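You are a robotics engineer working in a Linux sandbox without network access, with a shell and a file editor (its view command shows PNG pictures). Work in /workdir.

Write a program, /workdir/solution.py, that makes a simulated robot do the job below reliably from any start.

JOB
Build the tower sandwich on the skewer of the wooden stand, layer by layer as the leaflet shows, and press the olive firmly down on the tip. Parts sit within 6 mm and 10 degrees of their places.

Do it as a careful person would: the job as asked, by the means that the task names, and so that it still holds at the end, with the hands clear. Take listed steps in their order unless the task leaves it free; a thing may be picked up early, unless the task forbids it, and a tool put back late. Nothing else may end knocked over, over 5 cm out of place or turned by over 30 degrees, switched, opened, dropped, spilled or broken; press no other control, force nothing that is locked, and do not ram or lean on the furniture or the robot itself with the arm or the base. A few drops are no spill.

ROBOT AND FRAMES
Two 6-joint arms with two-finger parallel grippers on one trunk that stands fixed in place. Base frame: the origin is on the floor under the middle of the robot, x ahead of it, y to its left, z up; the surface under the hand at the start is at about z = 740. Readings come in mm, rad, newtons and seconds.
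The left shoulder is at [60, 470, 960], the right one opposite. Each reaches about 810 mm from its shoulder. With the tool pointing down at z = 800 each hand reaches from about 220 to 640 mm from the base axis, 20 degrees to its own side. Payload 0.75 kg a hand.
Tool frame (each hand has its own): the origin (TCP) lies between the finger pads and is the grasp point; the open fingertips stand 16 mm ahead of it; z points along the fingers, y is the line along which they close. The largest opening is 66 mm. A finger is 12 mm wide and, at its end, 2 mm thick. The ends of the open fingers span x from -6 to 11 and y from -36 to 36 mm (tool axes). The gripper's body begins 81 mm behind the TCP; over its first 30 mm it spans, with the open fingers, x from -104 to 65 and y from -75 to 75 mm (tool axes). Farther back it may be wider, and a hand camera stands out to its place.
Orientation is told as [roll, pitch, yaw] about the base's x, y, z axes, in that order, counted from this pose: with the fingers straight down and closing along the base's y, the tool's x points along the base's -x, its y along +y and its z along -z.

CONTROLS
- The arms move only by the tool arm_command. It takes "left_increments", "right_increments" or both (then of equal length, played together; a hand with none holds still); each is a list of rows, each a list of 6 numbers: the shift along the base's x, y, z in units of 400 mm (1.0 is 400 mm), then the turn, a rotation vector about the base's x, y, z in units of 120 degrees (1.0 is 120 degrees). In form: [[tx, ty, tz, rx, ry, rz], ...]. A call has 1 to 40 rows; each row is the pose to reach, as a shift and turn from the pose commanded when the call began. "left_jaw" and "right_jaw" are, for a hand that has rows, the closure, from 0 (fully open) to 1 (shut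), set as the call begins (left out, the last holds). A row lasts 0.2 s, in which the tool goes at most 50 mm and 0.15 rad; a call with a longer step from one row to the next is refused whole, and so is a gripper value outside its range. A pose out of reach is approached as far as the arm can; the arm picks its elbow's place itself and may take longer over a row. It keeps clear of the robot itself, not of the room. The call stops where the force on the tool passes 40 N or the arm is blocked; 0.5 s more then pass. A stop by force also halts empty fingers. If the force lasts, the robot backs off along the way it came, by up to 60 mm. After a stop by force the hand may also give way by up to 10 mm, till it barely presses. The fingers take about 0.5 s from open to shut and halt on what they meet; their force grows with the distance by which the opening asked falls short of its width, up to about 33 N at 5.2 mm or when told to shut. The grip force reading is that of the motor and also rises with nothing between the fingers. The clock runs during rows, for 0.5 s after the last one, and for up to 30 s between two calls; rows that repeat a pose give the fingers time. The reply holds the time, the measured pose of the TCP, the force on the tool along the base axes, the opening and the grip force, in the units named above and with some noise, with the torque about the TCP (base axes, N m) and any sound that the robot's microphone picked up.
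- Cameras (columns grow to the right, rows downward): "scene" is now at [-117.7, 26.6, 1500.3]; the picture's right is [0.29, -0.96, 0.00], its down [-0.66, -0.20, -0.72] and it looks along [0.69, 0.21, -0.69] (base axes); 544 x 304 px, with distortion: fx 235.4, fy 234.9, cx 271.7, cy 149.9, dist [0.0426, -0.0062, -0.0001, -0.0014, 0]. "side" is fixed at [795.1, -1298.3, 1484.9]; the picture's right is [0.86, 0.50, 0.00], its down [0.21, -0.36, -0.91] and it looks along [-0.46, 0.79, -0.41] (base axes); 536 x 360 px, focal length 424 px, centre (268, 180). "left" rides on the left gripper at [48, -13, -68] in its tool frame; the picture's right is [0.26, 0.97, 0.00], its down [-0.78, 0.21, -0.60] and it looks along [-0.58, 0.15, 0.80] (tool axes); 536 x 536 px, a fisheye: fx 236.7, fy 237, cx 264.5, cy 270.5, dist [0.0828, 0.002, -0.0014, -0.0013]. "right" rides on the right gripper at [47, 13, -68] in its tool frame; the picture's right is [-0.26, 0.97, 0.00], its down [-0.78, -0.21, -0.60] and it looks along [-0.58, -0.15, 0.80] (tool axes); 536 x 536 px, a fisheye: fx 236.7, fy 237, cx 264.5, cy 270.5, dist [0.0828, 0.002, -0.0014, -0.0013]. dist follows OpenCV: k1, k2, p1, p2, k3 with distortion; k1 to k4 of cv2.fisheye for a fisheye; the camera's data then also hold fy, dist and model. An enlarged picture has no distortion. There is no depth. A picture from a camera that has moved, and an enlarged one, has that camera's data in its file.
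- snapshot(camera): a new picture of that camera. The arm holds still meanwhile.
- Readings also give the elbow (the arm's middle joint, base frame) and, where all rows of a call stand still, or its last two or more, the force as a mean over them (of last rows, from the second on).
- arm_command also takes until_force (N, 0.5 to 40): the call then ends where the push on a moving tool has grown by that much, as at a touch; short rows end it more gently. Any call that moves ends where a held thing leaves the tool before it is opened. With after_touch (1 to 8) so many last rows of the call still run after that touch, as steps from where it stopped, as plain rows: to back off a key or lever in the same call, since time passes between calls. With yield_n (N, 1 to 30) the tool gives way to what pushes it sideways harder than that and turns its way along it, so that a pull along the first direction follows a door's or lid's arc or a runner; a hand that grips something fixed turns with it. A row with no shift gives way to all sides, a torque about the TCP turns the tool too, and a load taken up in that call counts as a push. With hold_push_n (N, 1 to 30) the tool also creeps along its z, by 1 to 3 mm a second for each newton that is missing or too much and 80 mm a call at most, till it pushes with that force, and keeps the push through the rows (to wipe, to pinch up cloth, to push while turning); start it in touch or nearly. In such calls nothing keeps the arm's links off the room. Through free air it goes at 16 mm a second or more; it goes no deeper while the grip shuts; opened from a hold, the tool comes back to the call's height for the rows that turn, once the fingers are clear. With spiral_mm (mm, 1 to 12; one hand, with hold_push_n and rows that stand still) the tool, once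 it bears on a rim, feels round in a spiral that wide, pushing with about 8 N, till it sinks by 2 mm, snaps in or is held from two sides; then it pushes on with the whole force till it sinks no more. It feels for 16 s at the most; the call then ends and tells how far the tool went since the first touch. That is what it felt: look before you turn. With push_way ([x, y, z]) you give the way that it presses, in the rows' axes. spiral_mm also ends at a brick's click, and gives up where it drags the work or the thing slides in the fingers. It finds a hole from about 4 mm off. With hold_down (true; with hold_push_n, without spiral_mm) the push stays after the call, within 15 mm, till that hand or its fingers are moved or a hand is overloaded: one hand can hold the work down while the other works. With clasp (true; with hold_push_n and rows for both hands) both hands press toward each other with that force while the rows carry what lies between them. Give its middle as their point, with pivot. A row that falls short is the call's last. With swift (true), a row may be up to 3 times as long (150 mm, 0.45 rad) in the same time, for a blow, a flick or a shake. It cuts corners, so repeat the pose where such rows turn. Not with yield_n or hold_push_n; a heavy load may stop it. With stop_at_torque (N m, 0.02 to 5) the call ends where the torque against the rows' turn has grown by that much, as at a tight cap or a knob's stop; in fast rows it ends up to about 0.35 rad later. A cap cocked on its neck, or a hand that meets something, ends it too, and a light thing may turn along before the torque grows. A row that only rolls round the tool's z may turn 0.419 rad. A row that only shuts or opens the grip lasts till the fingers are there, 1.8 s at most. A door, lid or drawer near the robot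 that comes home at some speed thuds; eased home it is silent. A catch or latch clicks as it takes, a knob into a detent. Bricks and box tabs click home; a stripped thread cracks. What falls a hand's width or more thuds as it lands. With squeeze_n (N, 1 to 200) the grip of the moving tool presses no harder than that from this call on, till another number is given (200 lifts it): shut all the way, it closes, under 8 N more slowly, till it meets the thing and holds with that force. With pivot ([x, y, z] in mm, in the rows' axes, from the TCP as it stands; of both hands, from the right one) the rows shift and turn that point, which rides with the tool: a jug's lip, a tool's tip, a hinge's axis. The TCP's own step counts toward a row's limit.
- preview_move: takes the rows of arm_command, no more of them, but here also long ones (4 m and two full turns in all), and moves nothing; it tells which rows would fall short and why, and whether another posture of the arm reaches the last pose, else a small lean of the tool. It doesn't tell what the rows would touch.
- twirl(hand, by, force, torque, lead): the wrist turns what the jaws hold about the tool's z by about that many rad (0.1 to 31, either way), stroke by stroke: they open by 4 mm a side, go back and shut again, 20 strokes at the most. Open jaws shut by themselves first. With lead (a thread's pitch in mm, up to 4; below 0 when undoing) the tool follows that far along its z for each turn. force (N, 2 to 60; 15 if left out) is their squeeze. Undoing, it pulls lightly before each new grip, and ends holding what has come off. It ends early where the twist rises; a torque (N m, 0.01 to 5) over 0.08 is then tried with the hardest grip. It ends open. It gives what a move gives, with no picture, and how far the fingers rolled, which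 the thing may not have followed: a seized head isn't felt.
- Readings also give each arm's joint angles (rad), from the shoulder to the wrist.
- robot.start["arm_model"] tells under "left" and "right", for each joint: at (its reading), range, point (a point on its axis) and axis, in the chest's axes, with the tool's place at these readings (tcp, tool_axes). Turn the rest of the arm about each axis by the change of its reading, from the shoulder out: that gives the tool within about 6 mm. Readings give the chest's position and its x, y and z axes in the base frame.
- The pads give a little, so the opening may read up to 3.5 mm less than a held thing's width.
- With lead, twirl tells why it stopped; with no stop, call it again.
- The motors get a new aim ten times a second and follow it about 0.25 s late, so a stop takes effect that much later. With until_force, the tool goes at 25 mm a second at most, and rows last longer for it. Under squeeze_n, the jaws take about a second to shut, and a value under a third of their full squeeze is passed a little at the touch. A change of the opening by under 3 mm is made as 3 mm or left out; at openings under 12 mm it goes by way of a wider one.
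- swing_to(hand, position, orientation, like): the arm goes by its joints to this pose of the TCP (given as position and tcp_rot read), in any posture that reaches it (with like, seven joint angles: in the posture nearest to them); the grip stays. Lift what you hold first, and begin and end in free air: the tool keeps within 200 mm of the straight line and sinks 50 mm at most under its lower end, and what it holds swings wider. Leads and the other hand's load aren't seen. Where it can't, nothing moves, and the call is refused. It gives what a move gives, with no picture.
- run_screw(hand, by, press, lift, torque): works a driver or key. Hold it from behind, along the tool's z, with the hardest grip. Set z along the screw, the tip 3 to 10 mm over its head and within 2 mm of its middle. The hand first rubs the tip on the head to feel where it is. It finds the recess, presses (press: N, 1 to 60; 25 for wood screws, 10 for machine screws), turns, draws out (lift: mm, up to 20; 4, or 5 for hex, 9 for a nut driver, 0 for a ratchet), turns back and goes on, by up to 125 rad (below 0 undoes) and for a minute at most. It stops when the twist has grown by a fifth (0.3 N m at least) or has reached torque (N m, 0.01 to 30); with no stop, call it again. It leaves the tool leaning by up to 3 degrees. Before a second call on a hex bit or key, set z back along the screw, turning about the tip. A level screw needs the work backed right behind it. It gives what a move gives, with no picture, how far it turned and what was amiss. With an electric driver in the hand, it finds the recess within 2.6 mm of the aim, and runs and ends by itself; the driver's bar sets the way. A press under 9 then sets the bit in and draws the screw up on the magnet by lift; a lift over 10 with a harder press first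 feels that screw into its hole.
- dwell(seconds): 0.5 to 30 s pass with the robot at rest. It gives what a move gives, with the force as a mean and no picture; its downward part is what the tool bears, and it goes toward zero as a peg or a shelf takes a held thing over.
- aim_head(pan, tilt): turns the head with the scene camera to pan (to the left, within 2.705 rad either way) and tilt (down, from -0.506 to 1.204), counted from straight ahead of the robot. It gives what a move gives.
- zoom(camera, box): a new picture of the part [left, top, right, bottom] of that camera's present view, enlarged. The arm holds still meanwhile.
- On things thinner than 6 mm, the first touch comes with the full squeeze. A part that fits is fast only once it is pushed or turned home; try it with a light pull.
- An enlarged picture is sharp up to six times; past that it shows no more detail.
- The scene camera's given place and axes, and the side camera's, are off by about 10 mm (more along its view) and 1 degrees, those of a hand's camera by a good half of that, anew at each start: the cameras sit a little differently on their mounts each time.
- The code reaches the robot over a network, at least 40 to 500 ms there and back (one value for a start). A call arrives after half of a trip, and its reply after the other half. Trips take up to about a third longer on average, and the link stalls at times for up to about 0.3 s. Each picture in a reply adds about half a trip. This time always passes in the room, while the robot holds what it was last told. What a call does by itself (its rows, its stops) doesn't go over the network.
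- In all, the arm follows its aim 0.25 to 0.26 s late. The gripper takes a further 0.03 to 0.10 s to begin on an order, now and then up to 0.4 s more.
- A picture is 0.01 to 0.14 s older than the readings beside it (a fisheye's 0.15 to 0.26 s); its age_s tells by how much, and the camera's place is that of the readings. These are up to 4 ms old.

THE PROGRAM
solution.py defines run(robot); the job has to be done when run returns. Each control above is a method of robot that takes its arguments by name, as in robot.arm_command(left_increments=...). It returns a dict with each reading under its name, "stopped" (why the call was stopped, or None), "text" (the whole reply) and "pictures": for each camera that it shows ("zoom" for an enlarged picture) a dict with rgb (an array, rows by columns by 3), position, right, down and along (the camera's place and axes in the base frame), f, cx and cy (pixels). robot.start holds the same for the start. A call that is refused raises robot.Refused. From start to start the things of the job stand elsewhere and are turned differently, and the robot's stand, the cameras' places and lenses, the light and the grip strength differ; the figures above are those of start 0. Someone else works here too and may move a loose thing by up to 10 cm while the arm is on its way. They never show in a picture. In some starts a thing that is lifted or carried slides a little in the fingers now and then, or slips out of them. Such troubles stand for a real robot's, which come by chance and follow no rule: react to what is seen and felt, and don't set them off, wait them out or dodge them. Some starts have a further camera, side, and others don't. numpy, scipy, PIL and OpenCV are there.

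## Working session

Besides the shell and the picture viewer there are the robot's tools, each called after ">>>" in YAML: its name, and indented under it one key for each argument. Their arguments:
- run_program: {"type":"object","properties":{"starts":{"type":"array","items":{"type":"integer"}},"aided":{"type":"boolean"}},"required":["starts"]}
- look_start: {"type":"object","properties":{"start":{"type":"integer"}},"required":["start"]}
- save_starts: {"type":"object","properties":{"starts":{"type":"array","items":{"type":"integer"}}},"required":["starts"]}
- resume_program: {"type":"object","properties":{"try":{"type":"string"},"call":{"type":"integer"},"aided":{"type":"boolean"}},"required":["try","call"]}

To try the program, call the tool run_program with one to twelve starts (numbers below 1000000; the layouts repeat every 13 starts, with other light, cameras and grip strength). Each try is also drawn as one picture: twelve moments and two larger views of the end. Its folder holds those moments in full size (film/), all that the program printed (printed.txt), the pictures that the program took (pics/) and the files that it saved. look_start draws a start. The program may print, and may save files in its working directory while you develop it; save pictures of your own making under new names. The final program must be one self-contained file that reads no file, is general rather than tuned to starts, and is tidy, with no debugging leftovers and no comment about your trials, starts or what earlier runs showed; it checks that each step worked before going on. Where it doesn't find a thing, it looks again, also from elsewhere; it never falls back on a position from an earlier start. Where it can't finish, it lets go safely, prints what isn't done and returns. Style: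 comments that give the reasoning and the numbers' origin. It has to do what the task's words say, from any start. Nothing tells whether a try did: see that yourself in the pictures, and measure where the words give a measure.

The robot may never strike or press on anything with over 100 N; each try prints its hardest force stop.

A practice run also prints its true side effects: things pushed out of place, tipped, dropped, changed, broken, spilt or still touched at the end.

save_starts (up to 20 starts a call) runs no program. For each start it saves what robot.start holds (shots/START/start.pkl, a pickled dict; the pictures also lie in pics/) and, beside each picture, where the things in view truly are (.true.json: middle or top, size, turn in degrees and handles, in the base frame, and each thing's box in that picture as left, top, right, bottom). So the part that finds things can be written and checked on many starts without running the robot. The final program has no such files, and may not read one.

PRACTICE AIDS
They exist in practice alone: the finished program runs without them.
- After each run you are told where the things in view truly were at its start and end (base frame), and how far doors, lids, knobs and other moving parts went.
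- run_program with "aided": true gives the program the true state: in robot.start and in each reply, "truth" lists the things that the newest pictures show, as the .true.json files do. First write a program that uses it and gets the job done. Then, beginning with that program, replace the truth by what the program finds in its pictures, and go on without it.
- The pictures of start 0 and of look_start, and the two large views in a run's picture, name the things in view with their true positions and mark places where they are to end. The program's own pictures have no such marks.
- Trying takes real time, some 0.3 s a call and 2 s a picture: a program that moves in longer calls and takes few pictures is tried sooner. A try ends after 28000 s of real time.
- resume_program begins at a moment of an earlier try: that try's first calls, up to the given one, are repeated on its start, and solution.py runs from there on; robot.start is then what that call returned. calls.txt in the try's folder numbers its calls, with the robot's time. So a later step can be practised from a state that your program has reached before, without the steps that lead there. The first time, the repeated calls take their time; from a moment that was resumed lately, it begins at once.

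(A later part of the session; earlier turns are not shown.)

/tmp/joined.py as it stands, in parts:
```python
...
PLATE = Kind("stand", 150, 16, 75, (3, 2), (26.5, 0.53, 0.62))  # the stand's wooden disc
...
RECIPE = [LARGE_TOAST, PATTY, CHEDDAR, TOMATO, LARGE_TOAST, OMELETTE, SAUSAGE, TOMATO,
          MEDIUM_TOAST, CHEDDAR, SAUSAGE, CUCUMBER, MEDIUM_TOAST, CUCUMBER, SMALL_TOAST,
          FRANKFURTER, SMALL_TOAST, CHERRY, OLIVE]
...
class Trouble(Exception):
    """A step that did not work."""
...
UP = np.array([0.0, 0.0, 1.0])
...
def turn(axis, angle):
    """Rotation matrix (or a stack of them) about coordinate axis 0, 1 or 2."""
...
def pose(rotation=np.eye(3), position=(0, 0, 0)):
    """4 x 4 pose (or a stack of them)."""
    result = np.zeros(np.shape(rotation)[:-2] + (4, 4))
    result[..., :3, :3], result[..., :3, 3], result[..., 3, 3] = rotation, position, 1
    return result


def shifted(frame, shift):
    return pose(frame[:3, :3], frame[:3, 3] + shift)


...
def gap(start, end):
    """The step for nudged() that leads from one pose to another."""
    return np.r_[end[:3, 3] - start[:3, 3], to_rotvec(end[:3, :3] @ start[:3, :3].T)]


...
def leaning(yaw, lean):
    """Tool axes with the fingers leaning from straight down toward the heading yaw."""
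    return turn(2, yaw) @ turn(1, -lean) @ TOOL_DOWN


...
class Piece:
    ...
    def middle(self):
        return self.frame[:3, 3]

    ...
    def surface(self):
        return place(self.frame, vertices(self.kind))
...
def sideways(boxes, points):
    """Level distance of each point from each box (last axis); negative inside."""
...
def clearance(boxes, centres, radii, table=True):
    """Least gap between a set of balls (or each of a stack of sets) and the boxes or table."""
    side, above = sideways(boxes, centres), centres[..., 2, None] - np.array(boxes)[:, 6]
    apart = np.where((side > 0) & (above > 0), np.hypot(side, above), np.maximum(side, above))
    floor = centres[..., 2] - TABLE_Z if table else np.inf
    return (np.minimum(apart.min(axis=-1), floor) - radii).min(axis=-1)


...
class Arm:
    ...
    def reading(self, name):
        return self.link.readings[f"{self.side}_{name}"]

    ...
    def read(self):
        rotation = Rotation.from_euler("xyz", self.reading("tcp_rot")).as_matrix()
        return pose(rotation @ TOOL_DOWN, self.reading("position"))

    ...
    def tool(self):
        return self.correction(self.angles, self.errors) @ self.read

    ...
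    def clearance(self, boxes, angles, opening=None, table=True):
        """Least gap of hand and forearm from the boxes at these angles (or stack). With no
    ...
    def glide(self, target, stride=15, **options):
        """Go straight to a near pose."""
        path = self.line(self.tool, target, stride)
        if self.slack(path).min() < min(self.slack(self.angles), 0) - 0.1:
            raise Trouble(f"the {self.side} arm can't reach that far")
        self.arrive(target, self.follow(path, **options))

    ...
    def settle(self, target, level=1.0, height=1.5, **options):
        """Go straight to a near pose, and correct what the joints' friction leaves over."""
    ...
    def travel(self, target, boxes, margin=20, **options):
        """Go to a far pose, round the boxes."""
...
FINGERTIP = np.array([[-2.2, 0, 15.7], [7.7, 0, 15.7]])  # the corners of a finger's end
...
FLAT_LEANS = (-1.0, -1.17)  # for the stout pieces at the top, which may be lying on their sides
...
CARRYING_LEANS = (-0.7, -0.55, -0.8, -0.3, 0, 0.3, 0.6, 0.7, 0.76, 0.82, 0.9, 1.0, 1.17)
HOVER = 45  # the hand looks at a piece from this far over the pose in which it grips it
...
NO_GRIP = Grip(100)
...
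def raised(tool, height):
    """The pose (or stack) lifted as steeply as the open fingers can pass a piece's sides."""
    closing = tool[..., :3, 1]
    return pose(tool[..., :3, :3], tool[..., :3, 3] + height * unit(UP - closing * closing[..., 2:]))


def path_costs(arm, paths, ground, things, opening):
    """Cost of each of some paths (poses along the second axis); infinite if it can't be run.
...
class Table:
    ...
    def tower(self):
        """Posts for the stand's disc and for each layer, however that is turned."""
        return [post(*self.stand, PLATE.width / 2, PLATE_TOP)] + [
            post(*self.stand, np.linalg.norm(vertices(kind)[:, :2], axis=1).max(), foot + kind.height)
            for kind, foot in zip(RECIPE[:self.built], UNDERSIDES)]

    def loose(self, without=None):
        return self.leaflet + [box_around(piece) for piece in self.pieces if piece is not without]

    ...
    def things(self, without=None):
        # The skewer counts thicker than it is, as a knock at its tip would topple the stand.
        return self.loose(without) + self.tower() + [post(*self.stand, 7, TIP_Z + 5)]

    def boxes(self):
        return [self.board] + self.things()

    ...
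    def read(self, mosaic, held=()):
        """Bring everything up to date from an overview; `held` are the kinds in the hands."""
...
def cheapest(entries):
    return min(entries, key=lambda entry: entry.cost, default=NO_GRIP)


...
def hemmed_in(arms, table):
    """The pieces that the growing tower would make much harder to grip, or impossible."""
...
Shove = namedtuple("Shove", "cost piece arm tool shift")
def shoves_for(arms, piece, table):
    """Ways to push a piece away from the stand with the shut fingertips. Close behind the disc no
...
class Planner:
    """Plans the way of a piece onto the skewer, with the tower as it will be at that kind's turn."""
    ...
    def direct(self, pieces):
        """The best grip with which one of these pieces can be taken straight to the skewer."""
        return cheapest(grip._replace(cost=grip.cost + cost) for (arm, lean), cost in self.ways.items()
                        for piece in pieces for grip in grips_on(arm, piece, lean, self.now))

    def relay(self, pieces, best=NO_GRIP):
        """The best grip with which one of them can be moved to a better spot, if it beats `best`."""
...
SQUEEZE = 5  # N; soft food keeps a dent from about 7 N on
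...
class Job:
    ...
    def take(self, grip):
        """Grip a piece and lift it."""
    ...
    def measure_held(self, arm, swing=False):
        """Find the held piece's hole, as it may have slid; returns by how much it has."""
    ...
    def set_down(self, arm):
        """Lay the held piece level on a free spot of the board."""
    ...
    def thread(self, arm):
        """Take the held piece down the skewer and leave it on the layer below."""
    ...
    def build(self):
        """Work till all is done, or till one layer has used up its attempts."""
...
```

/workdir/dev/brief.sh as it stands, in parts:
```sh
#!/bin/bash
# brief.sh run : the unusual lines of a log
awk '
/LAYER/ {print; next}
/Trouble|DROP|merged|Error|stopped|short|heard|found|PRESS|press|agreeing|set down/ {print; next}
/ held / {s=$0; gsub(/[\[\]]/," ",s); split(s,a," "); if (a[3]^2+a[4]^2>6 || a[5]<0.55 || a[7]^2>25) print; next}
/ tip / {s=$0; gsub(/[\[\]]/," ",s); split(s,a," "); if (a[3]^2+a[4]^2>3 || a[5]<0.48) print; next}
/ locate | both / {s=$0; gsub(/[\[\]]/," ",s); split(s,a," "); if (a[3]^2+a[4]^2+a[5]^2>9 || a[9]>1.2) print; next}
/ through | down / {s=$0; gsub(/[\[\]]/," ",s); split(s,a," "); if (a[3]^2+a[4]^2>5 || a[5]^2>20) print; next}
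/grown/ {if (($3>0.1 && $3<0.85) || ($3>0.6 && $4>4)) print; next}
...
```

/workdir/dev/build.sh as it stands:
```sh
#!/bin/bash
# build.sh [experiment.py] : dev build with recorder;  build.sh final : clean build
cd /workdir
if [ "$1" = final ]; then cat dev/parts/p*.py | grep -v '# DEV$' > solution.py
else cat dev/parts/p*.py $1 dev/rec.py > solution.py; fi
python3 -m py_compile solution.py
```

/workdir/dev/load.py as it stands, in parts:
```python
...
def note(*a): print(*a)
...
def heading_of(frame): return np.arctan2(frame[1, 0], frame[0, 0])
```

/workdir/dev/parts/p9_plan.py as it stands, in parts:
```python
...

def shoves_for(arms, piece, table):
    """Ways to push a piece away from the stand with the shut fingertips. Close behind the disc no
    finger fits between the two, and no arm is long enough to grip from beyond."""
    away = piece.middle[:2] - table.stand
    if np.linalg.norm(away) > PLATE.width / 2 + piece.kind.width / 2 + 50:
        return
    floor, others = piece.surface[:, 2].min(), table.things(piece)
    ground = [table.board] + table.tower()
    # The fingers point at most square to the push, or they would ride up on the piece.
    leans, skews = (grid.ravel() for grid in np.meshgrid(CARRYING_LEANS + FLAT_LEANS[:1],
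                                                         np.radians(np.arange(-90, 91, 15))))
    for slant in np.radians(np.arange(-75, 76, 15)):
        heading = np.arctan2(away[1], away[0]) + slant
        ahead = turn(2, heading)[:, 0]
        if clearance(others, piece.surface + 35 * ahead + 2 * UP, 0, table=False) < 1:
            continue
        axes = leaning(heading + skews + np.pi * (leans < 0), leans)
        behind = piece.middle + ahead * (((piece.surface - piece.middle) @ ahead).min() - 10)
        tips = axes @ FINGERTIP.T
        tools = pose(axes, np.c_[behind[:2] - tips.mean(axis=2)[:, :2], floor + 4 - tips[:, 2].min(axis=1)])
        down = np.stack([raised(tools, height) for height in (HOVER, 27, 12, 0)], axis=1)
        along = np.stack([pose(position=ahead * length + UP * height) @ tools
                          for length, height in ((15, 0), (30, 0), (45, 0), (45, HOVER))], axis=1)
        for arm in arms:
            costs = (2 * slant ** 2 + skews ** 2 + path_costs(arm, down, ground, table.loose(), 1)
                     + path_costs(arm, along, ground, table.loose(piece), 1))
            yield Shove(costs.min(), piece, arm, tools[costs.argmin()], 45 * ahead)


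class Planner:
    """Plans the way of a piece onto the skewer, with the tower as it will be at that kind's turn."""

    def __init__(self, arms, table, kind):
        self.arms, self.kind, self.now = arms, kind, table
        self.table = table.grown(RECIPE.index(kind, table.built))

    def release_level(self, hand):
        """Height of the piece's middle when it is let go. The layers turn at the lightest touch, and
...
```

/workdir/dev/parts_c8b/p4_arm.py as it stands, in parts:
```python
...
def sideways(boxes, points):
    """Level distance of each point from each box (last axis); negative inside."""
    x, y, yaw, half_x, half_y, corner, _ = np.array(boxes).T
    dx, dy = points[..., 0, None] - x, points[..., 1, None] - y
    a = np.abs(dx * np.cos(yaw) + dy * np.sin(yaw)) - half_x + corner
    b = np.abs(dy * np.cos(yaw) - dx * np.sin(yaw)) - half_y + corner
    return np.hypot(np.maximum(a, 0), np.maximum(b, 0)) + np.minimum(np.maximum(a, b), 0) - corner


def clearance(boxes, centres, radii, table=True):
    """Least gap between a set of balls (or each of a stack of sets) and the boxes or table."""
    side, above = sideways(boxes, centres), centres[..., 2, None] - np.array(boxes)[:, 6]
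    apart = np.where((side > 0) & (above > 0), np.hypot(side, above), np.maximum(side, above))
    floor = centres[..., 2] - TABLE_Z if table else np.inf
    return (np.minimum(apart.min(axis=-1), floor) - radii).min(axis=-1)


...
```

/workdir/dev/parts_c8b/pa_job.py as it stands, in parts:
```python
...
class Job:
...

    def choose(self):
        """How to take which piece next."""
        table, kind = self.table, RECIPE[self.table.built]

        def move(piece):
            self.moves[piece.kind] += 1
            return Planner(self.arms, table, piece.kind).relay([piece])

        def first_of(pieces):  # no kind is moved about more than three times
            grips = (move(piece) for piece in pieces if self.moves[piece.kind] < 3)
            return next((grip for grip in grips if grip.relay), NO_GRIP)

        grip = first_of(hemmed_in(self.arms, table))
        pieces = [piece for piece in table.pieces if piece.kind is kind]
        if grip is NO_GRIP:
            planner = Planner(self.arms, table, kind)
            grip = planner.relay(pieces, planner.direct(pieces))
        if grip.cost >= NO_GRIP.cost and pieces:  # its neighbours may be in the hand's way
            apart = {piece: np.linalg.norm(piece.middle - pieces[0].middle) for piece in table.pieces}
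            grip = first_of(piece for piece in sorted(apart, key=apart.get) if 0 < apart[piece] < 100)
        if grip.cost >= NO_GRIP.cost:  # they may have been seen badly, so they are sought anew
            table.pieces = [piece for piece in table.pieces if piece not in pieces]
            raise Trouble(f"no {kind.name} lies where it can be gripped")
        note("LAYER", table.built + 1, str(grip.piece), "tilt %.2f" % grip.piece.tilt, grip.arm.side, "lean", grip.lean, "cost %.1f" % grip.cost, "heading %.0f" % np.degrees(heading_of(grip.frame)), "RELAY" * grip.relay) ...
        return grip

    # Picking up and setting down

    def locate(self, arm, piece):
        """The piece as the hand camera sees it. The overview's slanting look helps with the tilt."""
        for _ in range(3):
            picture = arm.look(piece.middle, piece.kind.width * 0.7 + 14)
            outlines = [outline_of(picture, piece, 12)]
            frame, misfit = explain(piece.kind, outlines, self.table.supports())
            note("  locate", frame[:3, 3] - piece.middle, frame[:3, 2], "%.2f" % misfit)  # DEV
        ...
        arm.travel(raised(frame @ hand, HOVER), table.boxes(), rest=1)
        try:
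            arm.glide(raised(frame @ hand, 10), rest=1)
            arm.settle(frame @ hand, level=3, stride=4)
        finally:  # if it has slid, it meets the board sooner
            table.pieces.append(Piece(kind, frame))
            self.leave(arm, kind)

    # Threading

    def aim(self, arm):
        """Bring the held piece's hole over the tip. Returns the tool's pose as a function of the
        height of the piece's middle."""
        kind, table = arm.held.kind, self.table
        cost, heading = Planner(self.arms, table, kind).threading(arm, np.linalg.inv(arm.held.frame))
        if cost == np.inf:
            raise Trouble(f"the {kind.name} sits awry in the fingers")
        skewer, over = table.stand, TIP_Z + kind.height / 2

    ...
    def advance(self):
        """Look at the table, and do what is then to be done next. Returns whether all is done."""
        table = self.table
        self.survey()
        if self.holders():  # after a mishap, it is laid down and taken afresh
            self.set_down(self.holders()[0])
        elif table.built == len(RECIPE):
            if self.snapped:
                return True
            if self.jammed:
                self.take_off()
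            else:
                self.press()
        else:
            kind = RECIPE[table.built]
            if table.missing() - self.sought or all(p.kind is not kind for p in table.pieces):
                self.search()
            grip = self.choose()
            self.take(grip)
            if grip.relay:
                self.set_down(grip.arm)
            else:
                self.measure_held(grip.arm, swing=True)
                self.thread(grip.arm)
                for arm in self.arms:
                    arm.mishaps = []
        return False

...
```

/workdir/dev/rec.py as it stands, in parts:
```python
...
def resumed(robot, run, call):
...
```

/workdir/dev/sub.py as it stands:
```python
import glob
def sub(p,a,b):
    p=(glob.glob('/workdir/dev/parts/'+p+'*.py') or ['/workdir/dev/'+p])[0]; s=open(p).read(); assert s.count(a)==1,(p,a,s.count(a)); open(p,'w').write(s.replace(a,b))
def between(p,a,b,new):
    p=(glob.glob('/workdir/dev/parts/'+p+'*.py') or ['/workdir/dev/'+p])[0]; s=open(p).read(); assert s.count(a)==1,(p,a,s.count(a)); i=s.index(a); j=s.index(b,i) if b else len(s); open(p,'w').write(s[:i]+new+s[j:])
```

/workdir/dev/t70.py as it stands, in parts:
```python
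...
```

```bash
cd /workdir && cat dev/parts/p7* dev/parts/p8* dev/rec.py
```

```text
# ---------------------------------------------------------------- choosing a grip

PINCH = np.array([2.7, 0, 10])  # the point between the pads at which a piece's middle is held
FINGERTIP = np.array([[-2.2, 0, 15.7], [7.7, 0, 15.7]])  # the corners of a finger's end
# A lean is the angle between the fingers and a piece's hole; below zero, the hand camera is on the
# upper side. At -0.7 rad it looks down the hole and passes the skewer by 10 mm, while the block on
# the hand's back is still 19 mm over the board.
BEST_LEAN = -0.7
THREADING_LEANS = (BEST_LEAN, -0.75, -0.66, -0.55, -0.35, -0.87)
FLAT_LEANS = (-1.0, -1.17)  # for the stout pieces at the top, which may be lying on their sides
# At the end of the arm's reach, only a narrow range of leans and headings will do.
CARRYING_LEANS = (-0.7, -0.55, -0.8, -0.3, 0, 0.3, 0.6, 0.7, 0.76, 0.82, 0.9, 1.0, 1.17)
HOVER = 45  # the hand looks at a piece from this far over the pose in which it grips it

# A way to grip: `frame` is the piece's pose, turned about its hole to face the hand. On a relay
# the piece is only moved to a better spot. From a cost of 100 on, it can't be done.
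Grip = namedtuple("Grip", "cost piece arm lean frame relay", defaults=[None] * 4 + [False])
NO_GRIP = Grip(100)


def hand_on(kind, lean):
    """Tool pose in a piece's frame. The fingertips end 2 mm short of the piece's underside,
    so that they touch neither the board nor the layer below."""
    rotation = leaning(0, lean)
    depth = -((FINGERTIP - PINCH) @ rotation[2]).min()
    return pose(rotation, max(0, depth + 2 - kind.height / 2) * UP - rotation @ PINCH)


def opening_for(kind):
    return min(kind.width + 14, WIDEST)


def raised(tool, height):
    """The pose (or stack) lifted as steeply as the open fingers can pass a piece's sides."""
    closing = tool[..., :3, 1]
    return pose(tool[..., :3, :3], tool[..., :3, 3] + height * unit(UP - closing * closing[..., 2:]))


def path_costs(arm, paths, ground, things, opening):
    """Cost of each of some paths (poses along the second axis); infinite if it can't be run.

    The fingertips are meant to come near the `ground`, but should keep off the `things`.
    """
    angles = arm.angles_for(paths)
    slack = arm.slack(angles).min(axis=1)
    costs = np.where(slack > 0, 2 * np.maximum(1 - slack / 0.3, 0) ** 2, np.inf)
    for mishap in arm.mishaps:  # from another side, glare and background are different
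        near = np.linalg.norm(paths[..., :3, 3] - mishap[:3, 3], axis=-1) < 60
        alike = np.linalg.norm(paths[..., :3, :3] - mishap[:3, :3], axis=(-2, -1)) < 0.8
        costs += 2 * np.any(near & alike, axis=1)
    usable = np.flatnonzero(slack > 0)
    if len(usable):
        room = arm.clearance(things, angles[usable], opening, table=False).min(axis=1)
        free = (room > 2) & (arm.clearance(ground + BODY, angles[usable], opening).min(axis=1) > 1.2)
        costs[usable] += np.where(free, 5 * np.maximum(1 - room / 12, 0) ** 2, np.inf)
    return costs


def reach_costs(arm, kind, tools, ground, things):
    """Cost of coming down to each of some tool poses with the fingers open."""
    paths = np.stack([raised(tools, height) for height in (0, 12, 27, HOVER)], axis=1)
    return path_costs(arm, paths, ground, things, opening_for(kind))


def grips_on(arm, piece, lean, table, relay=False):
    """The ways in which an arm can grip a piece where it lies."""
    if is_square(piece.kind):  # by two sides; closing, the jaws turn it by what they are askew
        turns = [(side * np.pi / 2 + skew, 60 * skew ** 2)
                 for side in range(4) for skew in (0, -0.1, 0.1, -0.2, 0.2, -0.3, 0.3)]
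    else:
        turns = [(heading, 0) for heading in np.radians(np.arange(0, 360, 4))]
    ends = [(piece.frame, 0)]
    if piece.tilt > 1 and piece.kind is not OLIVE:  # on its side, either end may come up
        ends.append((piece.frame @ pose(turn(0, np.pi)), 0))
    if piece.tilt > 1 and is_stout(piece.kind) and relay:  # at worst, it is moved as it lies
        ends.append((pose(position=piece.middle), 10))
    frames = np.array([end @ pose(turn(2, heading)) for end, _ in ends for heading, _ in turns])
    handicaps = np.array([first + second for _, first in ends for _, second in turns])
    # With the jaws closing aslant, one finger would push the piece along the board.
    handicaps = handicaps + 10 * frames[:, 2, 1] ** 2
    things = table.things(piece)
    beneath = [box for box in things if box.top < piece.surface[:, 2].max() - 3
               and clearance([box], piece.surface, 0, table=False) < 4]
    costs = handicaps + 4 * abs(lean - BEST_LEAN) + reach_costs(
        arm, piece.kind, frames @ hand_on(piece.kind, lean), [table.board] + beneath,
        [box for box in things if box not in beneath])
    return [Grip(cost, piece, arm, lean, frame, relay)
            for cost, frame in zip(costs, frames) if cost < np.inf]


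# ---------------------------------------------------------------- what is where

def upright(x, y, z, heading=0.0):
    return pose(turn(2, heading), (x, y, z))


def cover(picture, piece, scale=1.0):
    """Mask of a piece in a picture, made smaller or larger about its middle."""
    return silhouette(picture, piece.middle + scale * (piece.surface - piece.middle))


class Table:
    """What is known of the things on the table."""

    def __init__(self):
        self.stand = None  # x, y of the skewer
        self.grain = 0.0  # heading of the stand's wood grain, to which the squares are laid
        self.board = None
        self.leaflet = []
        self.pieces = []  # those that lie about
        self.held = Counter()  # the kinds that were in the hands at the last overview
        self.built = 0  # how many layers are on the skewer
        self.view = None  # the last overview in which everything was accounted for

    def layer(self, number):
        """A layer of the recipe in its place."""
        kind = RECIPE[number]
        return Piece(kind, upright(*self.stand, UNDERSIDES[number] + kind.height / 2, self.grain))

    def grown(self, built):
        """The table as it will be with so many layers."""
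        later = copy(self)
        later.built = built
        return later

    def missing(self):
        return Counter(RECIPE[self.built:]) - Counter(piece.kind for piece in self.pieces) - self.held

    def tower(self):
        """Posts for the stand's disc and for each layer, however that is turned."""
        return [post(*self.stand, PLATE.width / 2, PLATE_TOP)] + [
            post(*self.stand, np.linalg.norm(vertices(kind)[:, :2], axis=1).max(), foot + kind.height)
            for kind, foot in zip(RECIPE[:self.built], UNDERSIDES)]

    def loose(self, without=None):
        return self.leaflet + [box_around(piece) for piece in self.pieces if piece is not without]

    def supports(self):
        """What a piece can lie or lean on: table, board, the stand's disc, and other pieces."""
        return ([Box(0, 0, 0, 2000, 2000, 0, TABLE_Z), self.board, self.tower()[0]]
                + [box_around(piece) for piece in self.pieces if piece.tilt < 0.15])

    def things(self, without=None):
        # The skewer counts thicker than it is, as a knock at its tip would topple the stand.
        return self.loose(without) + self.tower() + [post(*self.stand, 7, TIP_Z + 5)]

    def boxes(self):
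        return [self.board] + self.things()

    def wide_berth(self):
        """The boxes for a long round without an overview, in which the stand may be moved."""
        return self.boxes() + [post(*self.stand, 100, TIP_Z)]

    def shades(self, picture):
        """Masks of the stand's disc and of the layers in a picture, with 2 mm to spare."""
        masks = []
        for box, foot in zip(self.tower(), [BOARD_Z, *UNDERSIDES]):
            rims = np.r_[ring(box.corner + 2, foot)[0], ring(box.corner + 2, box.top + 2)[0]]
            masks.append(silhouette(picture, rims + [*self.stand, 0]))
        return masks[0], np.any([masks[0] & False] + masks[1:], axis=0)

    def find_stand(self, mosaic):
        """The stand's disc is by far the broadest patch of colour."""
        depth = ndimage.distance_transform_edt(ndimage.binary_fill_holes(mosaic.vivid))
        if depth.max() < 55:
            raise Trouble("the stand isn't to be seen")
        deepest = np.unravel_index(depth.argmax(), depth.shape)[::-1]
        middle = mosaic.on_level(deepest, PLATE_TOP - PLATE.height / 2)[0]
        near = silhouette(mosaic, ring(PLATE.width / 2 + 22)[0] + middle)
        disc = max(find_blobs(mosaic, mosaic.vivid & near), key=lambda blob: blob.area)
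        self.stand = fit_pose(PLATE, upright(*middle), [Outline(disc, middle)],
                              [20, 20, 0.1, 1e-3, 1e-3, 1e-3])[0][:2, 3]

    def count_layers(self, mosaic, changed):
        """The next layer has arrived if such a piece has left the table, and the layer's place
        has changed to its colour."""
        self.built = min(self.built, len(RECIPE) - 1)  # the olive alone can come off again
        layer = self.layer(self.built)
        patch = Blob(mosaic, np.s_[0:, 0:], cover(mosaic, layer, 0.75))
        note("  grown?", "%.2f %.1f" % (changed[patch.mask].mean(), patch.colour_cost(layer.kind, mosaic.white)), patch.hsv / [1, 1, mosaic.white])  # DEV
        if (self.missing()[layer.kind] and changed[patch.mask].mean() > 0.6
                and patch.colour_cost(layer.kind, mosaic.white) < 15):
            self.built += 1

    def not_wood(self, picture):
        """Mask of what lies on the stand's disc. Gloss and shadow leave the wood's hue within
        3 degrees; toast, the most alike of what the tower can hide, is 7 degrees from it."""
        disc, layers = self.shades(picture)
        wood = disc & ~layers & picture.vivid
        hue = Blob(picture, np.s_[0:, 0:], wood).hsv[0] if wood.any() else 0
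        return ndimage.binary_opening(disc & (picture.hue_apart(hue) > 4), np.ones((5, 5)))

    def add_pieces(self, picture, least, strange):
        """Find the missing pieces among the patches of colour that no known thing explains.
        What is `strange` on a known thing is a piece that has fallen on it."""
        known, layers = self.shades(picture)
        for piece in self.pieces:
            known |= cover(picture, piece, 1.15)
        blobs = []
        for blob in find_blobs(picture, picture.vivid & ~layers & (~known | strange), least):
            spot = picture.on_level(blob.middle, TABLE_Z)[0]
            if (WORK_X[0] < spot[0] < WORK_X[1] and WORK_Y[0] < spot[1] < WORK_Y[1]
                    and not (self.leaflet and sideways(self.leaflet[:1], spot)[0] < 0)):
                blobs.append(blob)
        found = identify(blobs, list(self.missing().elements()), picture.white, self.supports())
        if len(found) < 5: [note("  found", str(p), "tilt %.2f" % p.tilt) for p in found]  # DEV
        self.pieces += found

    def read(self, mosaic, held=()):
        """Bring everything up to date from an overview; `held` are the kinds in the hands."""
        before = self.stand
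        self.find_stand(mosaic)
        if before is None:
            self.board = find_board(mosaic, self.stand)
            self.leaflet = find_leaflet(mosaic, find_blobs(mosaic, least=200))
            self.view = mosaic
        disc, layers = self.shades(mosaic)
        if before is None or np.linalg.norm(self.stand - before) > 3:
            self.grain = grain_of(mosaic, self.stand, layers)
        changed = mosaic.changes(self.view)
        bared = changed & self.view.vivid & ~mosaic.vivid

        def has_gone(piece):  # what the tower hides is taken to lie where it was last seen
            patch = cover(mosaic, piece) & ~disc & ~layers
            return max(changed[patch].sum() / 0.6, bared[patch].sum() / 0.1) > patch.sum() + 20

        self.held = Counter(held)
        self.pieces = [piece for piece in self.pieces if not has_gone(piece)]
        self.count_layers(mosaic, changed)
        self.add_pieces(mosaic, 200, ndimage.binary_opening(changed, np.ones((5, 5))))
        if not self.missing() and self.built < len(RECIPE):
            self.view = mosaic
        note("table", self.built, self.stand, "%.1f" % np.degrees(self.grain), len(self.pieces), [k.name for k in self.missing().elements()])  # DEV


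# ---- DEV recorder
import pickle, traceback, time, os
np.set_printoptions(precision=2, suppress=True, linewidth=200)
class Rec:
    def __init__(s, robot):
        s._r = robot; s.start = robot.start; s.Refused = robot.Refused; s.log = []; s.t = Counter(); s.states = []; s.base = 0
    def __getattr__(s, name):
        def f(**kw):
            t = time.time(); r = getattr(s._r, name)(**kw); s.t[name] += time.time() - t
            c = {k: v for k, v in r.items()}
            if c.get("pictures"):
                c["pictures"] = {k: dict(v, rgb=cv2.imencode(".png", v["rgb"])[1]) for k, v in c["pictures"].items()}
            with open("rec.stream", "ab") as out: pickle.dump((name, kw, c), out)
            s.log.append(0)
            if r.get("stopped"): note("  [%s stopped: %s]" % (name, r["stopped"]))
            for k in r:
                if "out of reach" in k: note("  [short: %s]" % str(r[k])[:150])
            for l in r["text"].split("\n"):
                if "sound" in l or "hear" in l: note("  [%s]" % l)
            return r
        return f
def snap(job):
    t = job.table
    REC.states.append(dict(call=len(REC.log) + REC.base, scene=job.scene_error, arms=[(a.errors, a.lead, a.held and (a.held.kind.name, a.held.frame)) for a in job.arms],
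        stand=t.stand, grain=t.grain, board=tuple(t.board), leaflet=[tuple(b) for b in t.leaflet], layers=t.built, pieces=[(p.kind.name, p.frame) for p in t.pieces], view=t.view and getattr(t.view, "call", None)))
    dump_state()
def dump_state():
    pickle.dump(dict(start=REC.start, states=REC.states, base=REC.base), open("state.pkl", "wb"))
def restore(job, st):
    kinds = {k.name: k for k in RECIPE}; t = job.table
    job.scene_error = st["scene"]
    for a, (e, l, h) in zip(job.arms, st["arms"]): a.errors, a.lead, a.held = e if len(e) > 17 else np.r_[e[:10], 0, 0, e[10], 0, 0, e[11:]], l, h and Piece(kinds[h[0]], h[1])
    t.stand, t.grain, t.board, t.leaflet = st["stand"], st["grain"], Box(*st["board"]), [Box(*b) for b in st["leaflet"]]
    t.built = st["layers"]; t.pieces = [Piece(kinds[n], f) for n, f in st["pieces"]]
def read_rec(run):
    if os.path.exists("/workdir/runs/%s/rec.pkl" % run): return pickle.load(open("/workdir/runs/%s/rec.pkl" % run, "rb"))
    d = pickle.load(open("/workdir/runs/%s/state.pkl" % run, "rb")); d["log"] = []
    with open("/workdir/runs/%s/rec.stream" % run, "rb") as f:
        while True:
            try: d["log"].append(pickle.load(f))
            except Exception: return d
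def resumed(robot, run, call):
    d = pickle.load(open("/workdir/runs/%s/state.pkl" % run, "rb")); now = robot.start
    robot.start = d["start"]; robot.base = call; job = Job(robot); job.link.readings = now
    st = [s for s in d["states"] if s["call"] <= call][-1]; restore(job, st)
    if st.get("view"):
        r = read_rec(st["view"][0]); i = st["view"][1] - r["base"] - 1
        ps = [Picture(dict(v, rgb=cv2.imdecode(v["rgb"], 1)), job.link.tints["scene"]) for l in r["log"][i:i + 7] for v in l[2]["pictures"].values()]
        m = job.table.view = stitch(ps[0], ps[1:]); m.frame = nudged(m.given, job.scene_error); m.call = st["view"]
    return job
_run = run
def run(robot):
    global REC
    REC = r = Rec(robot); t = time.time(); dump_state()
    try: _run(r)
    except Exception: traceback.print_exc(file=__import__("sys").stdout)
    finally:
        dump_state()
        print("real %.0f s" % (time.time() - t), {k: round(v) for k, v in r.t.items()}, "cpu %.0f" % time.process_time(), "MB", __import__("resource").getrusage(0).ru_maxrss // 1024)
def note(*a):
    with open("log.txt", "a") as f: print("%4d" % (len(REC.log) + REC.base), *a, file=f)
def stamp(m): m.call = (os.path.basename(os.getcwd()), len(REC.log) + REC.base - 6)
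def trace(): note(traceback.format_exc().strip().split("\n")[-1], "<", " ".join("%s:%d" % (f.name, f.lineno) for f in traceback.extract_tb(__import__("sys").exc_info()[2])[1:]))
def heading_of(frame): return np.arctan2(frame[1, 0], frame[0, 0])
```

```bash
cd /workdir && cat > /tmp/e.py <<'EOF'
exec(open('/workdir/dev/sub.py').read())
sub('p4','''    x, y, yaw, half_x, half_y, corner, _ = np.array(boxes).T
''','''    x, y, yaw, half_x, half_y, corner, _ = np.reshape(boxes, (-1, 7)).T
''')
sub('p4','''    side, above = sideways(boxes, centres), centres[..., 2, None] - np.array(boxes)[:, 6]
''','''    side, above = sideways(boxes, centres), centres[..., 2, None] - [box.top for box in boxes]
''')
sub('p4','''(np.minimum(apart.min(axis=-1), floor) - radii)''','''(np.minimum(apart.min(axis=-1, initial=np.inf), floor) - radii)''')
between('p9','def shoves_for','class Planner','''def shoves_for(arms, piece, table):
    """Ways to push a piece away from the stand with the shut fingertips. Close behind the disc no
    finger fits between the two, and no arm is long enough to grip from beyond."""
    away = piece.middle[:2] - table.stand
    if np.linalg.norm(away) > PLATE.width / 2 + piece.kind.width / 2 + 50:
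        return
    floor, others = piece.surface[:, 2].min(), table.things(piece)
    ground, skewer = [table.board] + table.tower(), others[-1:]
    # The fingers point at most square to the push, or they would ride up on the piece.
    leans, skews = (grid.ravel() for grid in np.meshgrid(CARRYING_LEANS + FLAT_LEANS[:1],
                                                         np.radians(np.arange(-90, 91, 15))))
    for slant in np.radians(np.arange(-75, 76, 15)):
        heading = np.arctan2(away[1], away[0]) + slant
        ahead = turn(2, heading)[:, 0]
        if clearance(others, piece.surface + 35 * ahead + 2 * UP, 0, table=False) < 1:
            continue
        axes = leaning(heading + skews + np.pi * (leans < 0), leans)
        behind = piece.middle + ahead * (((piece.surface - piece.middle) @ ahead).min() - 10)
        tips = axes @ FINGERTIP.T
        tools = pose(axes, np.c_[behind[:2] - tips.mean(axis=2)[:, :2],
                                 floor + 4 - tips[:, 2].min(axis=1)])
        down = np.stack([raised(tools, height) for height in (HOVER, 27, 12, 0)], axis=1)
        along = np.stack([pose(position=ahead * length + UP * height) @ tools
                          for length, height in ((15, 0), (30, 0), (45, 0), (45, HOVER))], axis=1)
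        for arm in arms:
            costs = (2 * slant ** 2 + skews ** 2
                     + path_costs(arm, down, ground, table.loose() + skewer, 1)
                     + path_costs(arm, along, ground, table.loose(piece) + skewer, 1))
            yield Shove(costs.min(), piece, arm, tools[costs.argmin()], 45 * ahead)


''')
EOF
python3 /tmp/e.py && timeout 560 python3 dev/t70.py
```

```text
(393, 22) cherry tomato   0 gap  0  r  75/5  r  75/5  r  75/5  l -75/5  l -75/5  l -75/5  l -75/6  0.4 s
(393, 22) cherry tomato   0 gap 10  r  60/3  r  45/4  r  45/3  l -45/3  l -45/3  l -45/4  l -60/3  0.4 s
(393, 22) cherry tomato   0 gap 25  r  30/2  r  45/3  l -45/3  l -30/2  l -30/3  l -30/2  l -30/2  0.4 s
(393, 22) cherry tomato  17 gap  0  r  75/5  r  75/5  r  75/5  l -75/5  l -75/5  l -75/5  l -75/6  0.8 s
(393, 22) cherry tomato  17 gap 10  r  45/3  r  45/4  r  45/3  l -45/3  l -45/3  l -45/4  l -45/4  0.7 s
(393, 22) cherry tomato  17 gap 25  r  30/2  r  45/4  r  30/3  l -30/2  l -30/3  l -45/4  l -30/2  0.7 s
(393, 22) cucumber       13 gap  0  r  60/4  r  60/4  r  60/3  l -60/3  l -60/3  l -60/4  l -60/5  0.7 s
(393, 22) cucumber       13 gap 10  r  60/3  r  45/4  r  45/3  l -60/3  l -45/3  l -45/4  l -60/3  0.6 s
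(393, 22) cucumber       13 gap 25  r  30/2  r  30/3  r  30/2  l -30/2  l -30/2  l -30/3  l -30/2  0.6 s
(393, 22) medium toast   12 gap  0  r  60/4  r  60/4  r  60/3  l -60/3  l -60/3  l -60/4  l -60/5  0.6 s
(393, 22) medium toast   12 gap 10  r  60/3  r  45/4  r  45/3  l -60/3  l -45/3  l -45/4  l -60/3  0.6 s
(393, 22) medium toast   12 gap 25  r  30/2  r  60/4  r  30/2  l -30/2  l -30/2  l  15/3  l -30/2  0.6 s
(450, 120) cherry tomato   0 gap  0  r  75/6  r  75/7  l -75/7  l -75/5  l -75/4  l -75/5  l -75/5  0.3 s
(450, 120) cherry tomato   0 gap 10  r  45/4  r  45/5  l -60/4  l -60/3  l -45/3  l -45/3  l -60/5  0.3 s
(450, 120) cherry tomato   0 gap 25  l  45/3  r  30/4  l -45/3  l -30/2  l -30/2  l -30/2  l -45/2  0.3 s
(450, 120) cherry tomato  17 gap  0  r  75/6  r  75/7  l -75/8  l -75/5  l -75/4  l -75/5  l -75/5  0.6 s
(450, 120) cherry tomato  17 gap 10  r  45/4  r  45/5  X       l -45/3  l -45/3  l -45/3  l -60/5  0.6 s
(450, 120) cherry tomato  17 gap 25  r  30/3  r  30/4  l -30/4  l -30/2  l -30/2  l -45/3  l -30/4  0.5 s
(450, 120) cucumber       13 gap  0  r  60/4  r  60/6  X       l -60/4  l -60/3  l -60/4  l -60/4  0.5 s
(450, 120) cucumber       13 gap 10  r  45/3  r  45/5  l -60/4  l -60/3  l -45/3  l -45/3  l -45/4  0.5 s
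(450, 120) cucumber       13 gap 25  r  30/3  r  30/4  l -30/4  l -30/2  l -30/2  l -30/3  l  15/3  0.5 s
(450, 120) medium toast   12 gap  0  r  60/4  r  60/5  X       l -60/3  l -60/3  l -60/3  l -60/4  0.5 s
(450, 120) medium toast   12 gap 10  r  60/3  r  60/5  l -60/4  l -60/3  l -45/3  l -45/3  l -60/4  0.5 s
(450, 120) medium toast   12 gap 25  r  30/2  r  30/3  l -30/4  l -30/2  l -30/2  l  15/3  l  15/3  0.5 s
(510, 100) cherry tomato   0 gap  0  r  75/7  X       X       X       l -75/5  l -75/5  l -75/5  0.2 s
(510, 100) cherry tomato   0 gap 10  r  45/4  X       X       l -60/5  l -45/3  l -45/3  l -60/4  0.2 s
(510, 100) cherry tomato   0 gap 25  r  30/4  r  -0/9  X       l -45/3  l -30/2  l -30/3  l -45/2  0.2 s
(510, 100) cherry tomato  17 gap  0  r  75/7  X       X       X       l -75/5  l -75/5  l -75/5  0.4 s
(510, 100) cherry tomato  17 gap 10  r  45/4  X       X       X       l -45/3  l -45/3  l -60/4  0.4 s
(510, 100) cherry tomato  17 gap 25  r  30/4  r  -0/9  X       l -75/7  l -30/2  l -30/3  l -30/3  0.4 s
(510, 100) cucumber       13 gap  0  r  60/5  X       X       X       l -60/3  l -60/3  l -60/4  0.4 s
(510, 100) cucumber       13 gap 10  r  45/4  X       X       l -60/5  l -60/3  l -45/3  l -45/4  0.4 s
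(510, 100) cucumber       13 gap 25  r  30/3  r   0/7  X       l -75/7  l -30/2  l -30/3  l -30/3  0.3 s
(510, 100) medium toast   12 gap  0  r  60/4  X       X       X       l -60/3  l -60/3  l -60/4  0.4 s
(510, 100) medium toast   12 gap 10  r  45/4  r  45/7  X       l -60/4  l -60/3  l -45/3  l -45/4  0.3 s
(510, 100) medium toast   12 gap 25  r  30/3  X       X       l -30/4  l -30/2  l -30/2  l -30/3  0.3 s
```

```bash
cd /workdir && cat > /tmp/e.py <<'EOF'
exec(open('/workdir/dev/sub.py').read())
between('pa','    def choose(self):','    # Picking up and setting down','''    def way_to_move(self, pieces):
        """A grip or else a shove that gets the first of these pieces that can be moved to a better
        spot. No kind is moved about more than five times."""
        for piece in pieces:
            if self.moves[piece.kind] < 5:
                move = Planner(self.arms, self.table, piece.kind).relay([piece])
                if move is NO_GRIP:
                    move = cheapest(shoves_for(self.arms, piece, self.table))
                if move.cost < NO_GRIP.cost:
                    self.moves[piece.kind] += 1
                    return move
        return NO_GRIP

    def choose(self):
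        """Which piece to take or push next, and how."""
        table, kind = self.table, RECIPE[self.table.built]
        pieces = [piece for piece in table.pieces if piece.kind is kind]
        move = self.way_to_move(hemmed_in(self.arms, table))
        if move is NO_GRIP:
            planner = Planner(self.arms, table, kind)
            move = planner.relay(pieces, planner.direct(pieces))
        if move.cost >= NO_GRIP.cost and pieces:  # the stand or its neighbours may be in the way
            apart = {piece: np.linalg.norm(piece.middle - pieces[0].middle) for piece in table.pieces}
            move = self.way_to_move(piece for piece in sorted(apart, key=apart.get) if apart[piece] < 100)
        if move.cost >= NO_GRIP.cost:  # they may have been seen badly, so they are sought anew
            table.pieces = [piece for piece in table.pieces if piece not in pieces]
            raise Trouble(f"no {kind.name} lies where it can be gripped")
        if isinstance(move, Shove): note("SHOVE", str(move.piece), move.arm.side, move.shift, "cost %.1f" % move.cost, move.tool[:3, 2], move.tool[:3, 3])  # DEV
        else: note("LAYER", table.built + 1, str(move.piece), "tilt %.2f" % move.piece.tilt, move.arm.side, "lean", move.lean, "cost %.1f" % move.cost, "heading %.0f" % np.degrees(heading_of(move.frame)), "RELAY" * move.relay)  # DEV
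        return move

''')
sub('pa','''    # Threading

''','''    def shove(self, arm, piece, tool, shift):
        """Push a piece along with the shut fingertips. The next overview shows where it went."""
        arm.travel(raised(tool, HOVER), self.table.boxes(), opening=0, squeeze_n=SQUEEZE)
        self.table.pieces.remove(piece)
        try:
            arm.settle(raised(tool, 25), level=2, height=3, stride=6)
            for share in (0, 1 / 3, 2 / 3, 1):  # in parts, to keep the soft arm at its height
                arm.settle(shifted(tool, share * shift), level=2, stride=4)
                note("  shove", gap(shifted(tool, share * shift), arm.tool)[:3], arm.reading("force"))  # DEV
        finally:
            arm.glide(raised(arm.tool, HOVER), rest=0)

    # Threading

''')
sub('pa','''            grip = self.choose()
            self.take(grip)
            if grip.relay:
                self.set_down(grip.arm)
            else:
                self.measure_held(grip.arm, swing=True)
                self.thread(grip.arm)
''','''            move = self.choose()
            if isinstance(move, Shove):
                self.shove(move.arm, move.piece, move.tool, move.shift)
            elif move.relay:
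                self.take(move)
                self.set_down(move.arm)
            else:
                self.take(move)
                self.measure_held(move.arm, swing=True)
                self.thread(move.arm)
''')
EOF
python3 /tmp/e.py && cat > dev/exp_shove.py <<'EOF'


def run(robot):
    job = resumed(robot, "036_start404", 666)
    job.prepare = lambda *a: None
    print(job.build())
EOF
dev/build.sh dev/exp_shove.py && dev/brief.sh 036_start404 -l | tail -40; sed -n 660,672p runs/036_start404/calls.txt | cut -c1-150
```

```text
 556   locate [ 1.22  0.01 -0.02] [-0.  0.  1.] 1.34
 586 LAYER 15 small toast at (508, 414, 758) tilt 0.00 left lean -0.7 cost 0.0 heading 125 
 614 LAYER 16 frankfurter at (306, 302, 760) tilt 0.00 left lean -0.7 cost 0.0 heading -68 
 644 LAYER 17 small toast at (292, 422, 756) tilt 0.56 left lean -0.7 cost 1.3 heading -46 
 673 <run_path>.Trouble: no cherry tomato lies where it can be gripped < advance:2061 choose:1819
 680 table 17 [392.9  22.5] 99.7 1 ['cherry tomato']
 682   found cherry tomato at (491, 32, 763) tilt 0.00
 683 <run_path>.Trouble: no cherry tomato lies where it can be gripped < advance:2061 choose:1819
 690 table 17 [392.9  22.5] 99.7 1 ['cherry tomato']
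 694   found cherry tomato at (493, 32, 766) tilt 0.72
 695 LAYER 18 cherry tomato at (493, 32, 766) tilt 0.72 left lean 0.6 cost 13.2 heading -10 RELAY
 697 <run_path>.Trouble: the cherry tomato can't be gripped as planned < advance:2062 take:1858
 705 <run_path>.Trouble: no cherry tomato lies where it can be gripped < advance:2061 choose:1819
 712 table 17 [392.91  22.5 ] 99.7 1 ['cherry tomato']
 716   found cherry tomato at (492, 32, 763) tilt 0.00
 717 <run_path>.Trouble: no cherry tomato lies where it can be gripped < advance:2061 choose:1819
 724 table 17 [392.9  22.5] 99.7 1 ['cherry tomato']
 726   found cherry tomato at (491, 32, 763) tilt 0.00
 727 <run_path>.Trouble: no cherry tomato lies where it can be gripped < advance:2061 choose:1819
 734 table 17 [392.9  22.5] 99.7 1 ['cherry tomato']
 736   found cherry tomato at (491, 32, 763) tilt 0.00
 737 <run_path>.Trouble: no cherry tomato lies where it can be gripped < advance:2061 choose:1819
 744 table 17 [392.91  22.5 ] 99.7 1 ['cherry tomato']
 746   found cherry tomato at (491, 33, 763) tilt 0.00
 747 <run_path>.Trouble: no cherry tomato lies where it can be gripped < advance:2061 choose:1819
 754 table 17 [392.9  22.5] 99.7 1 ['cherry tomato']
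 758   found cherry tomato at (491, 32, 763) tilt 0.00
 759 <run_path>.Trouble: no cherry tomato lies where it can be gripped < advance:2061 choose:1819
 766 table 17 [392.9  22.5] 99.7 1 ['cherry tomato']
 770   found cherry tomato at (491, 33, 763) tilt 0.00
 771 <run_path>.Trouble: no cherry tomato lies where it can be gripped < advance:2061 choose:1819
 778 table 17 [392.9  22.5] 99.7 1 ['cherry tomato']
 780   found cherry tomato at (488, 34, 765) tilt 1.57
 781 <run_path>.Trouble: no cherry tomato lies where it can be gripped < advance:2061 choose:1819
 788 table 17 [392.9  22.5] 99.7 1 ['cherry tomato']
 790   found cherry tomato at (490, 32, 763) tilt 0.00
 791 <run_path>.Trouble: no cherry tomato lies where it can be gripped < advance:2061 choose:1819
 798 table 17 [392.91  22.5 ] 99.7 1 ['cherry tomato']
 800   found cherry tomato at (491, 32, 763) tilt 0.00
 801 <run_path>.Trouble: no cherry tomato lies where it can be gripped < advance:2061 choose:1819
660 1054.2 s arm_command
661 1055.8 s arm_command
662 1057.4 s arm_command
663 1059.0 s arm_command
664 1060.4 s arm_command
665 1060.5 s zoom
666 1065.0 s arm_command
667 1065.1 s snapshot
668 1065.2 s zoom
669 1065.4 s zoom
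670 1065.5 s zoom
671 1065.6 s zoom
672 1065.8 s zoom
```

>>> resume_program:
  try: "036_start404"
  call: 666

```text
start 404: the program ran to its end; ended at 1239 s after 107 calls; force stops 0; side effects: none; picture: runs/037_start404/film.png
truly, at the start (base frame, mm): wooden skewer stand middle [384.0, 118.0, 874.0], turned -81.0 degrees; large toast square middle [672.0, 383.0, 746.0], turned 153.0 degrees; chicken patty middle [573.0, 295.0, 758.0], turned 19.0 degrees; cheddar square middle [377.0, -94.0, 756.0], turned 174.0 degrees; tomato round middle [588.0, -286.0, 756.0], turned 63.0 degrees; large toast square middle [582.0, 508.0, 758.0], turned -30.0 degrees; omelette square middle [465.0, 245.0, 757.0], turned -91.0 degrees; sausage round middle [497.0, -244.0, 757.0], turned 85.0 degrees; tomato round middle [541.0, -163.0, 756.0], turned -103.0 degrees; medium toast square middle [449.0, 336.0, 758.0], turned -108.0 degrees; cheddar square middle [575.0, 133.0, 756.0], turned -136.0 degrees; sausage round middle [429.0, -257.0, 757.0], turned 173.0 degrees; cucumber round middle [335.0, -239.0, 756.0], turned -141.0 degrees; medium toast square middle [445.0, 519.0, 758.0], turned 51.0 degrees; cucumber round middle [335.0, -166.0, 756.0], turned 122.0 degrees; small toast square middle [296.0, 421.0, 757.0], turned -126.0 degrees
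truly, at the end (base frame, mm): wooden skewer stand middle [399.0, 22.0, 874.0], turned -80.0 degrees; large toast square middle [398.0, 23.0, 821.0], turned 100.0 degrees; chicken patty middle [399.0, 22.0, 791.0], turned -26.0 degrees; cheddar square middle [399.0, 21.0, 802.0], turned -170.0 degrees; tomato round middle [397.0, 21.0, 811.0], turned 128.0 degrees; large toast square middle [398.0, 22.0, 778.0], turned -80.0 degrees; omelette square middle [397.0, 23.0, 833.0], turned -80.0 degrees; sausage round middle [399.0, 21.0, 883.0], turned 161.0 degrees; tomato round middle [398.0, 23.0, 853.0], turned -77.0 degrees; medium toast square middle [398.0, 23.0, 863.0], turned -80.0 degrees; cheddar square middle [398.0, 22.0, 874.0], turned -170.0 degrees; sausage round middle [398.0, 22.0, 843.0], turned -96.0 degrees; cucumber round middle [398.0, 21.0, 914.0], turned 70.0 degrees; medium toast square middle [398.0, 23.0, 904.0], turned 100.0 degrees; cucumber round middle [399.0, 21.0, 893.0], turned -24.0 degrees; small toast square middle [398.0, 22.0, 953.0], turned 10.0 degrees
True
real 171 s {'snapshot': 5, 'zoom': 23, 'arm_command': 132} cpu 14 MB 431
```

```bash
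cd /workdir && cat runs/037_start404/log.txt | cut -c1-200
```

```text
 673   grown? 1.00 0.0 [33.54  0.55  0.84]
 673 table 17 [392.9  22.5] 99.7 2 []
 673 SHOVE cherry tomato at (491, 33, 763) left [ 34.93 -28.38   0.  ] cost 2.9 [ 0.09 -0.84 -0.54] [471.68  58.78 770.95]
 676   shove [-0.28 -0.5  -0.23] [-8.0, 4.4, 5.8]
 677   shove [-0.4   0.78 -0.83] [-10.3, 7.5, 6.7]
 678   shove [-0.59  0.7  -0.02] [-11.6, 7.6, 7.1]
 679   shove [ 0.33 -1.04 -1.01] [-11.6, 7.5, 6.8]
 688   grown? 0.00 86.7 [33.24  0.48  0.77]
 688 table 17 [392.81  22.54] 99.7 1 ['cherry tomato']
 690   found cherry tomato at (522, 19, 763) tilt 0.00
 691 LAYER 18 cherry tomato at (522, 19, 763) tilt 0.00 left lean -0.7 cost 0.2 heading 101 
 693   locate [ 0.39 -0.23 -0.  ] [-0.  0.  1.] 0.12
 693     both [ 0.38 -0.23 -0.01] [-0.  0.  1.] 0.11
 698   at grip [-0.03 -0.14 -1.13 -0.38 -0.2  -0.17]
 701   held [-0.3  0.1] 0.69 swing 1.0 0.83 width 24.5 4.8
 704   tip [-0.1 -0.4] 0.52 heading -180 cost 0.0
 706   held [-0.6   0.25] 0.68 swing -0.0 0.00 width 24.5 4.8
 709   through [-0.5   1.48  2.77]
 710   held [ 0.15 -0.05] 0.68 swing -0.0 0.00 width 24.5 4.4
 712   down [ 0.29  0.71 -0.57] [1.4, -1.2, 5.2] 24.5
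 725   grown? 1.00 0.0 [3.96 0.8  0.75]
 725 table 18 [392.89  22.5 ] 99.7 1 []
 725 LAYER 19 olive at (592, 10, 765) tilt 0.00 left lean -0.7 cost 0.9 heading 130 
 727   locate [ 2.82  0.27 -0.  ] [-0. -0.  1.] 0.05
 729   at grip [-1.19 -0.32 -0.55 -0.11 -0.31 -0.16]
 732   held [-1.1 -0. ] 0.74 swing 0.0 0.00 width 18.8 6.1
 733   [short: row 23 (row 23: the arm is stretched; short by 4.0 mm and 0.052 rad)]
 734   [short: row 3 (row 3: the arm is stretched; short by 7.0 mm and 0.105 rad)]
 737   tip [ 0.05 -0.55] 0.47 heading -180 cost 0.0
 739   held [-0.95 -0.15] 0.66 swing 0.0 0.00 width 18.8 6.1
 741   through [-0.59  1.13  3.84]
 742   held [ 0.25 -0.15] 0.68 swing 0.0 0.00 width 18.8 5.9
 743   down [-0.86  0.8   2.26] [0.3, -1.0, 4.5] 18.8
 756   grown? 1.00 0.6 [66.77  0.62  0.45]
 756 table 19 [392.78  22.55] 99.7 0 []
 756 PRESS left 80 -0.08
 759   press [0.42 0.99 1.19] [-0.1, -1.0, 3.2]
 760   press [ 0.33  1.78 -0.81] [-1.6, -0.6, 6.1]
 761   press [ 0.44  1.88 -0.99] [1.5, -2.5, 8.9]
 762   press [ 0.47  2.07 -1.26] [2.3, -2.7, 11.7]
 763   [heard: snap]
 763   press [ 0.25  1.65 -2.3 ] [0.8, -2.8, 13.1]
 773   grown? 1.00 0.5 [66.99  0.63  0.46]
 773 table 19 [392.78  22.62] 99.7 0 []
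```

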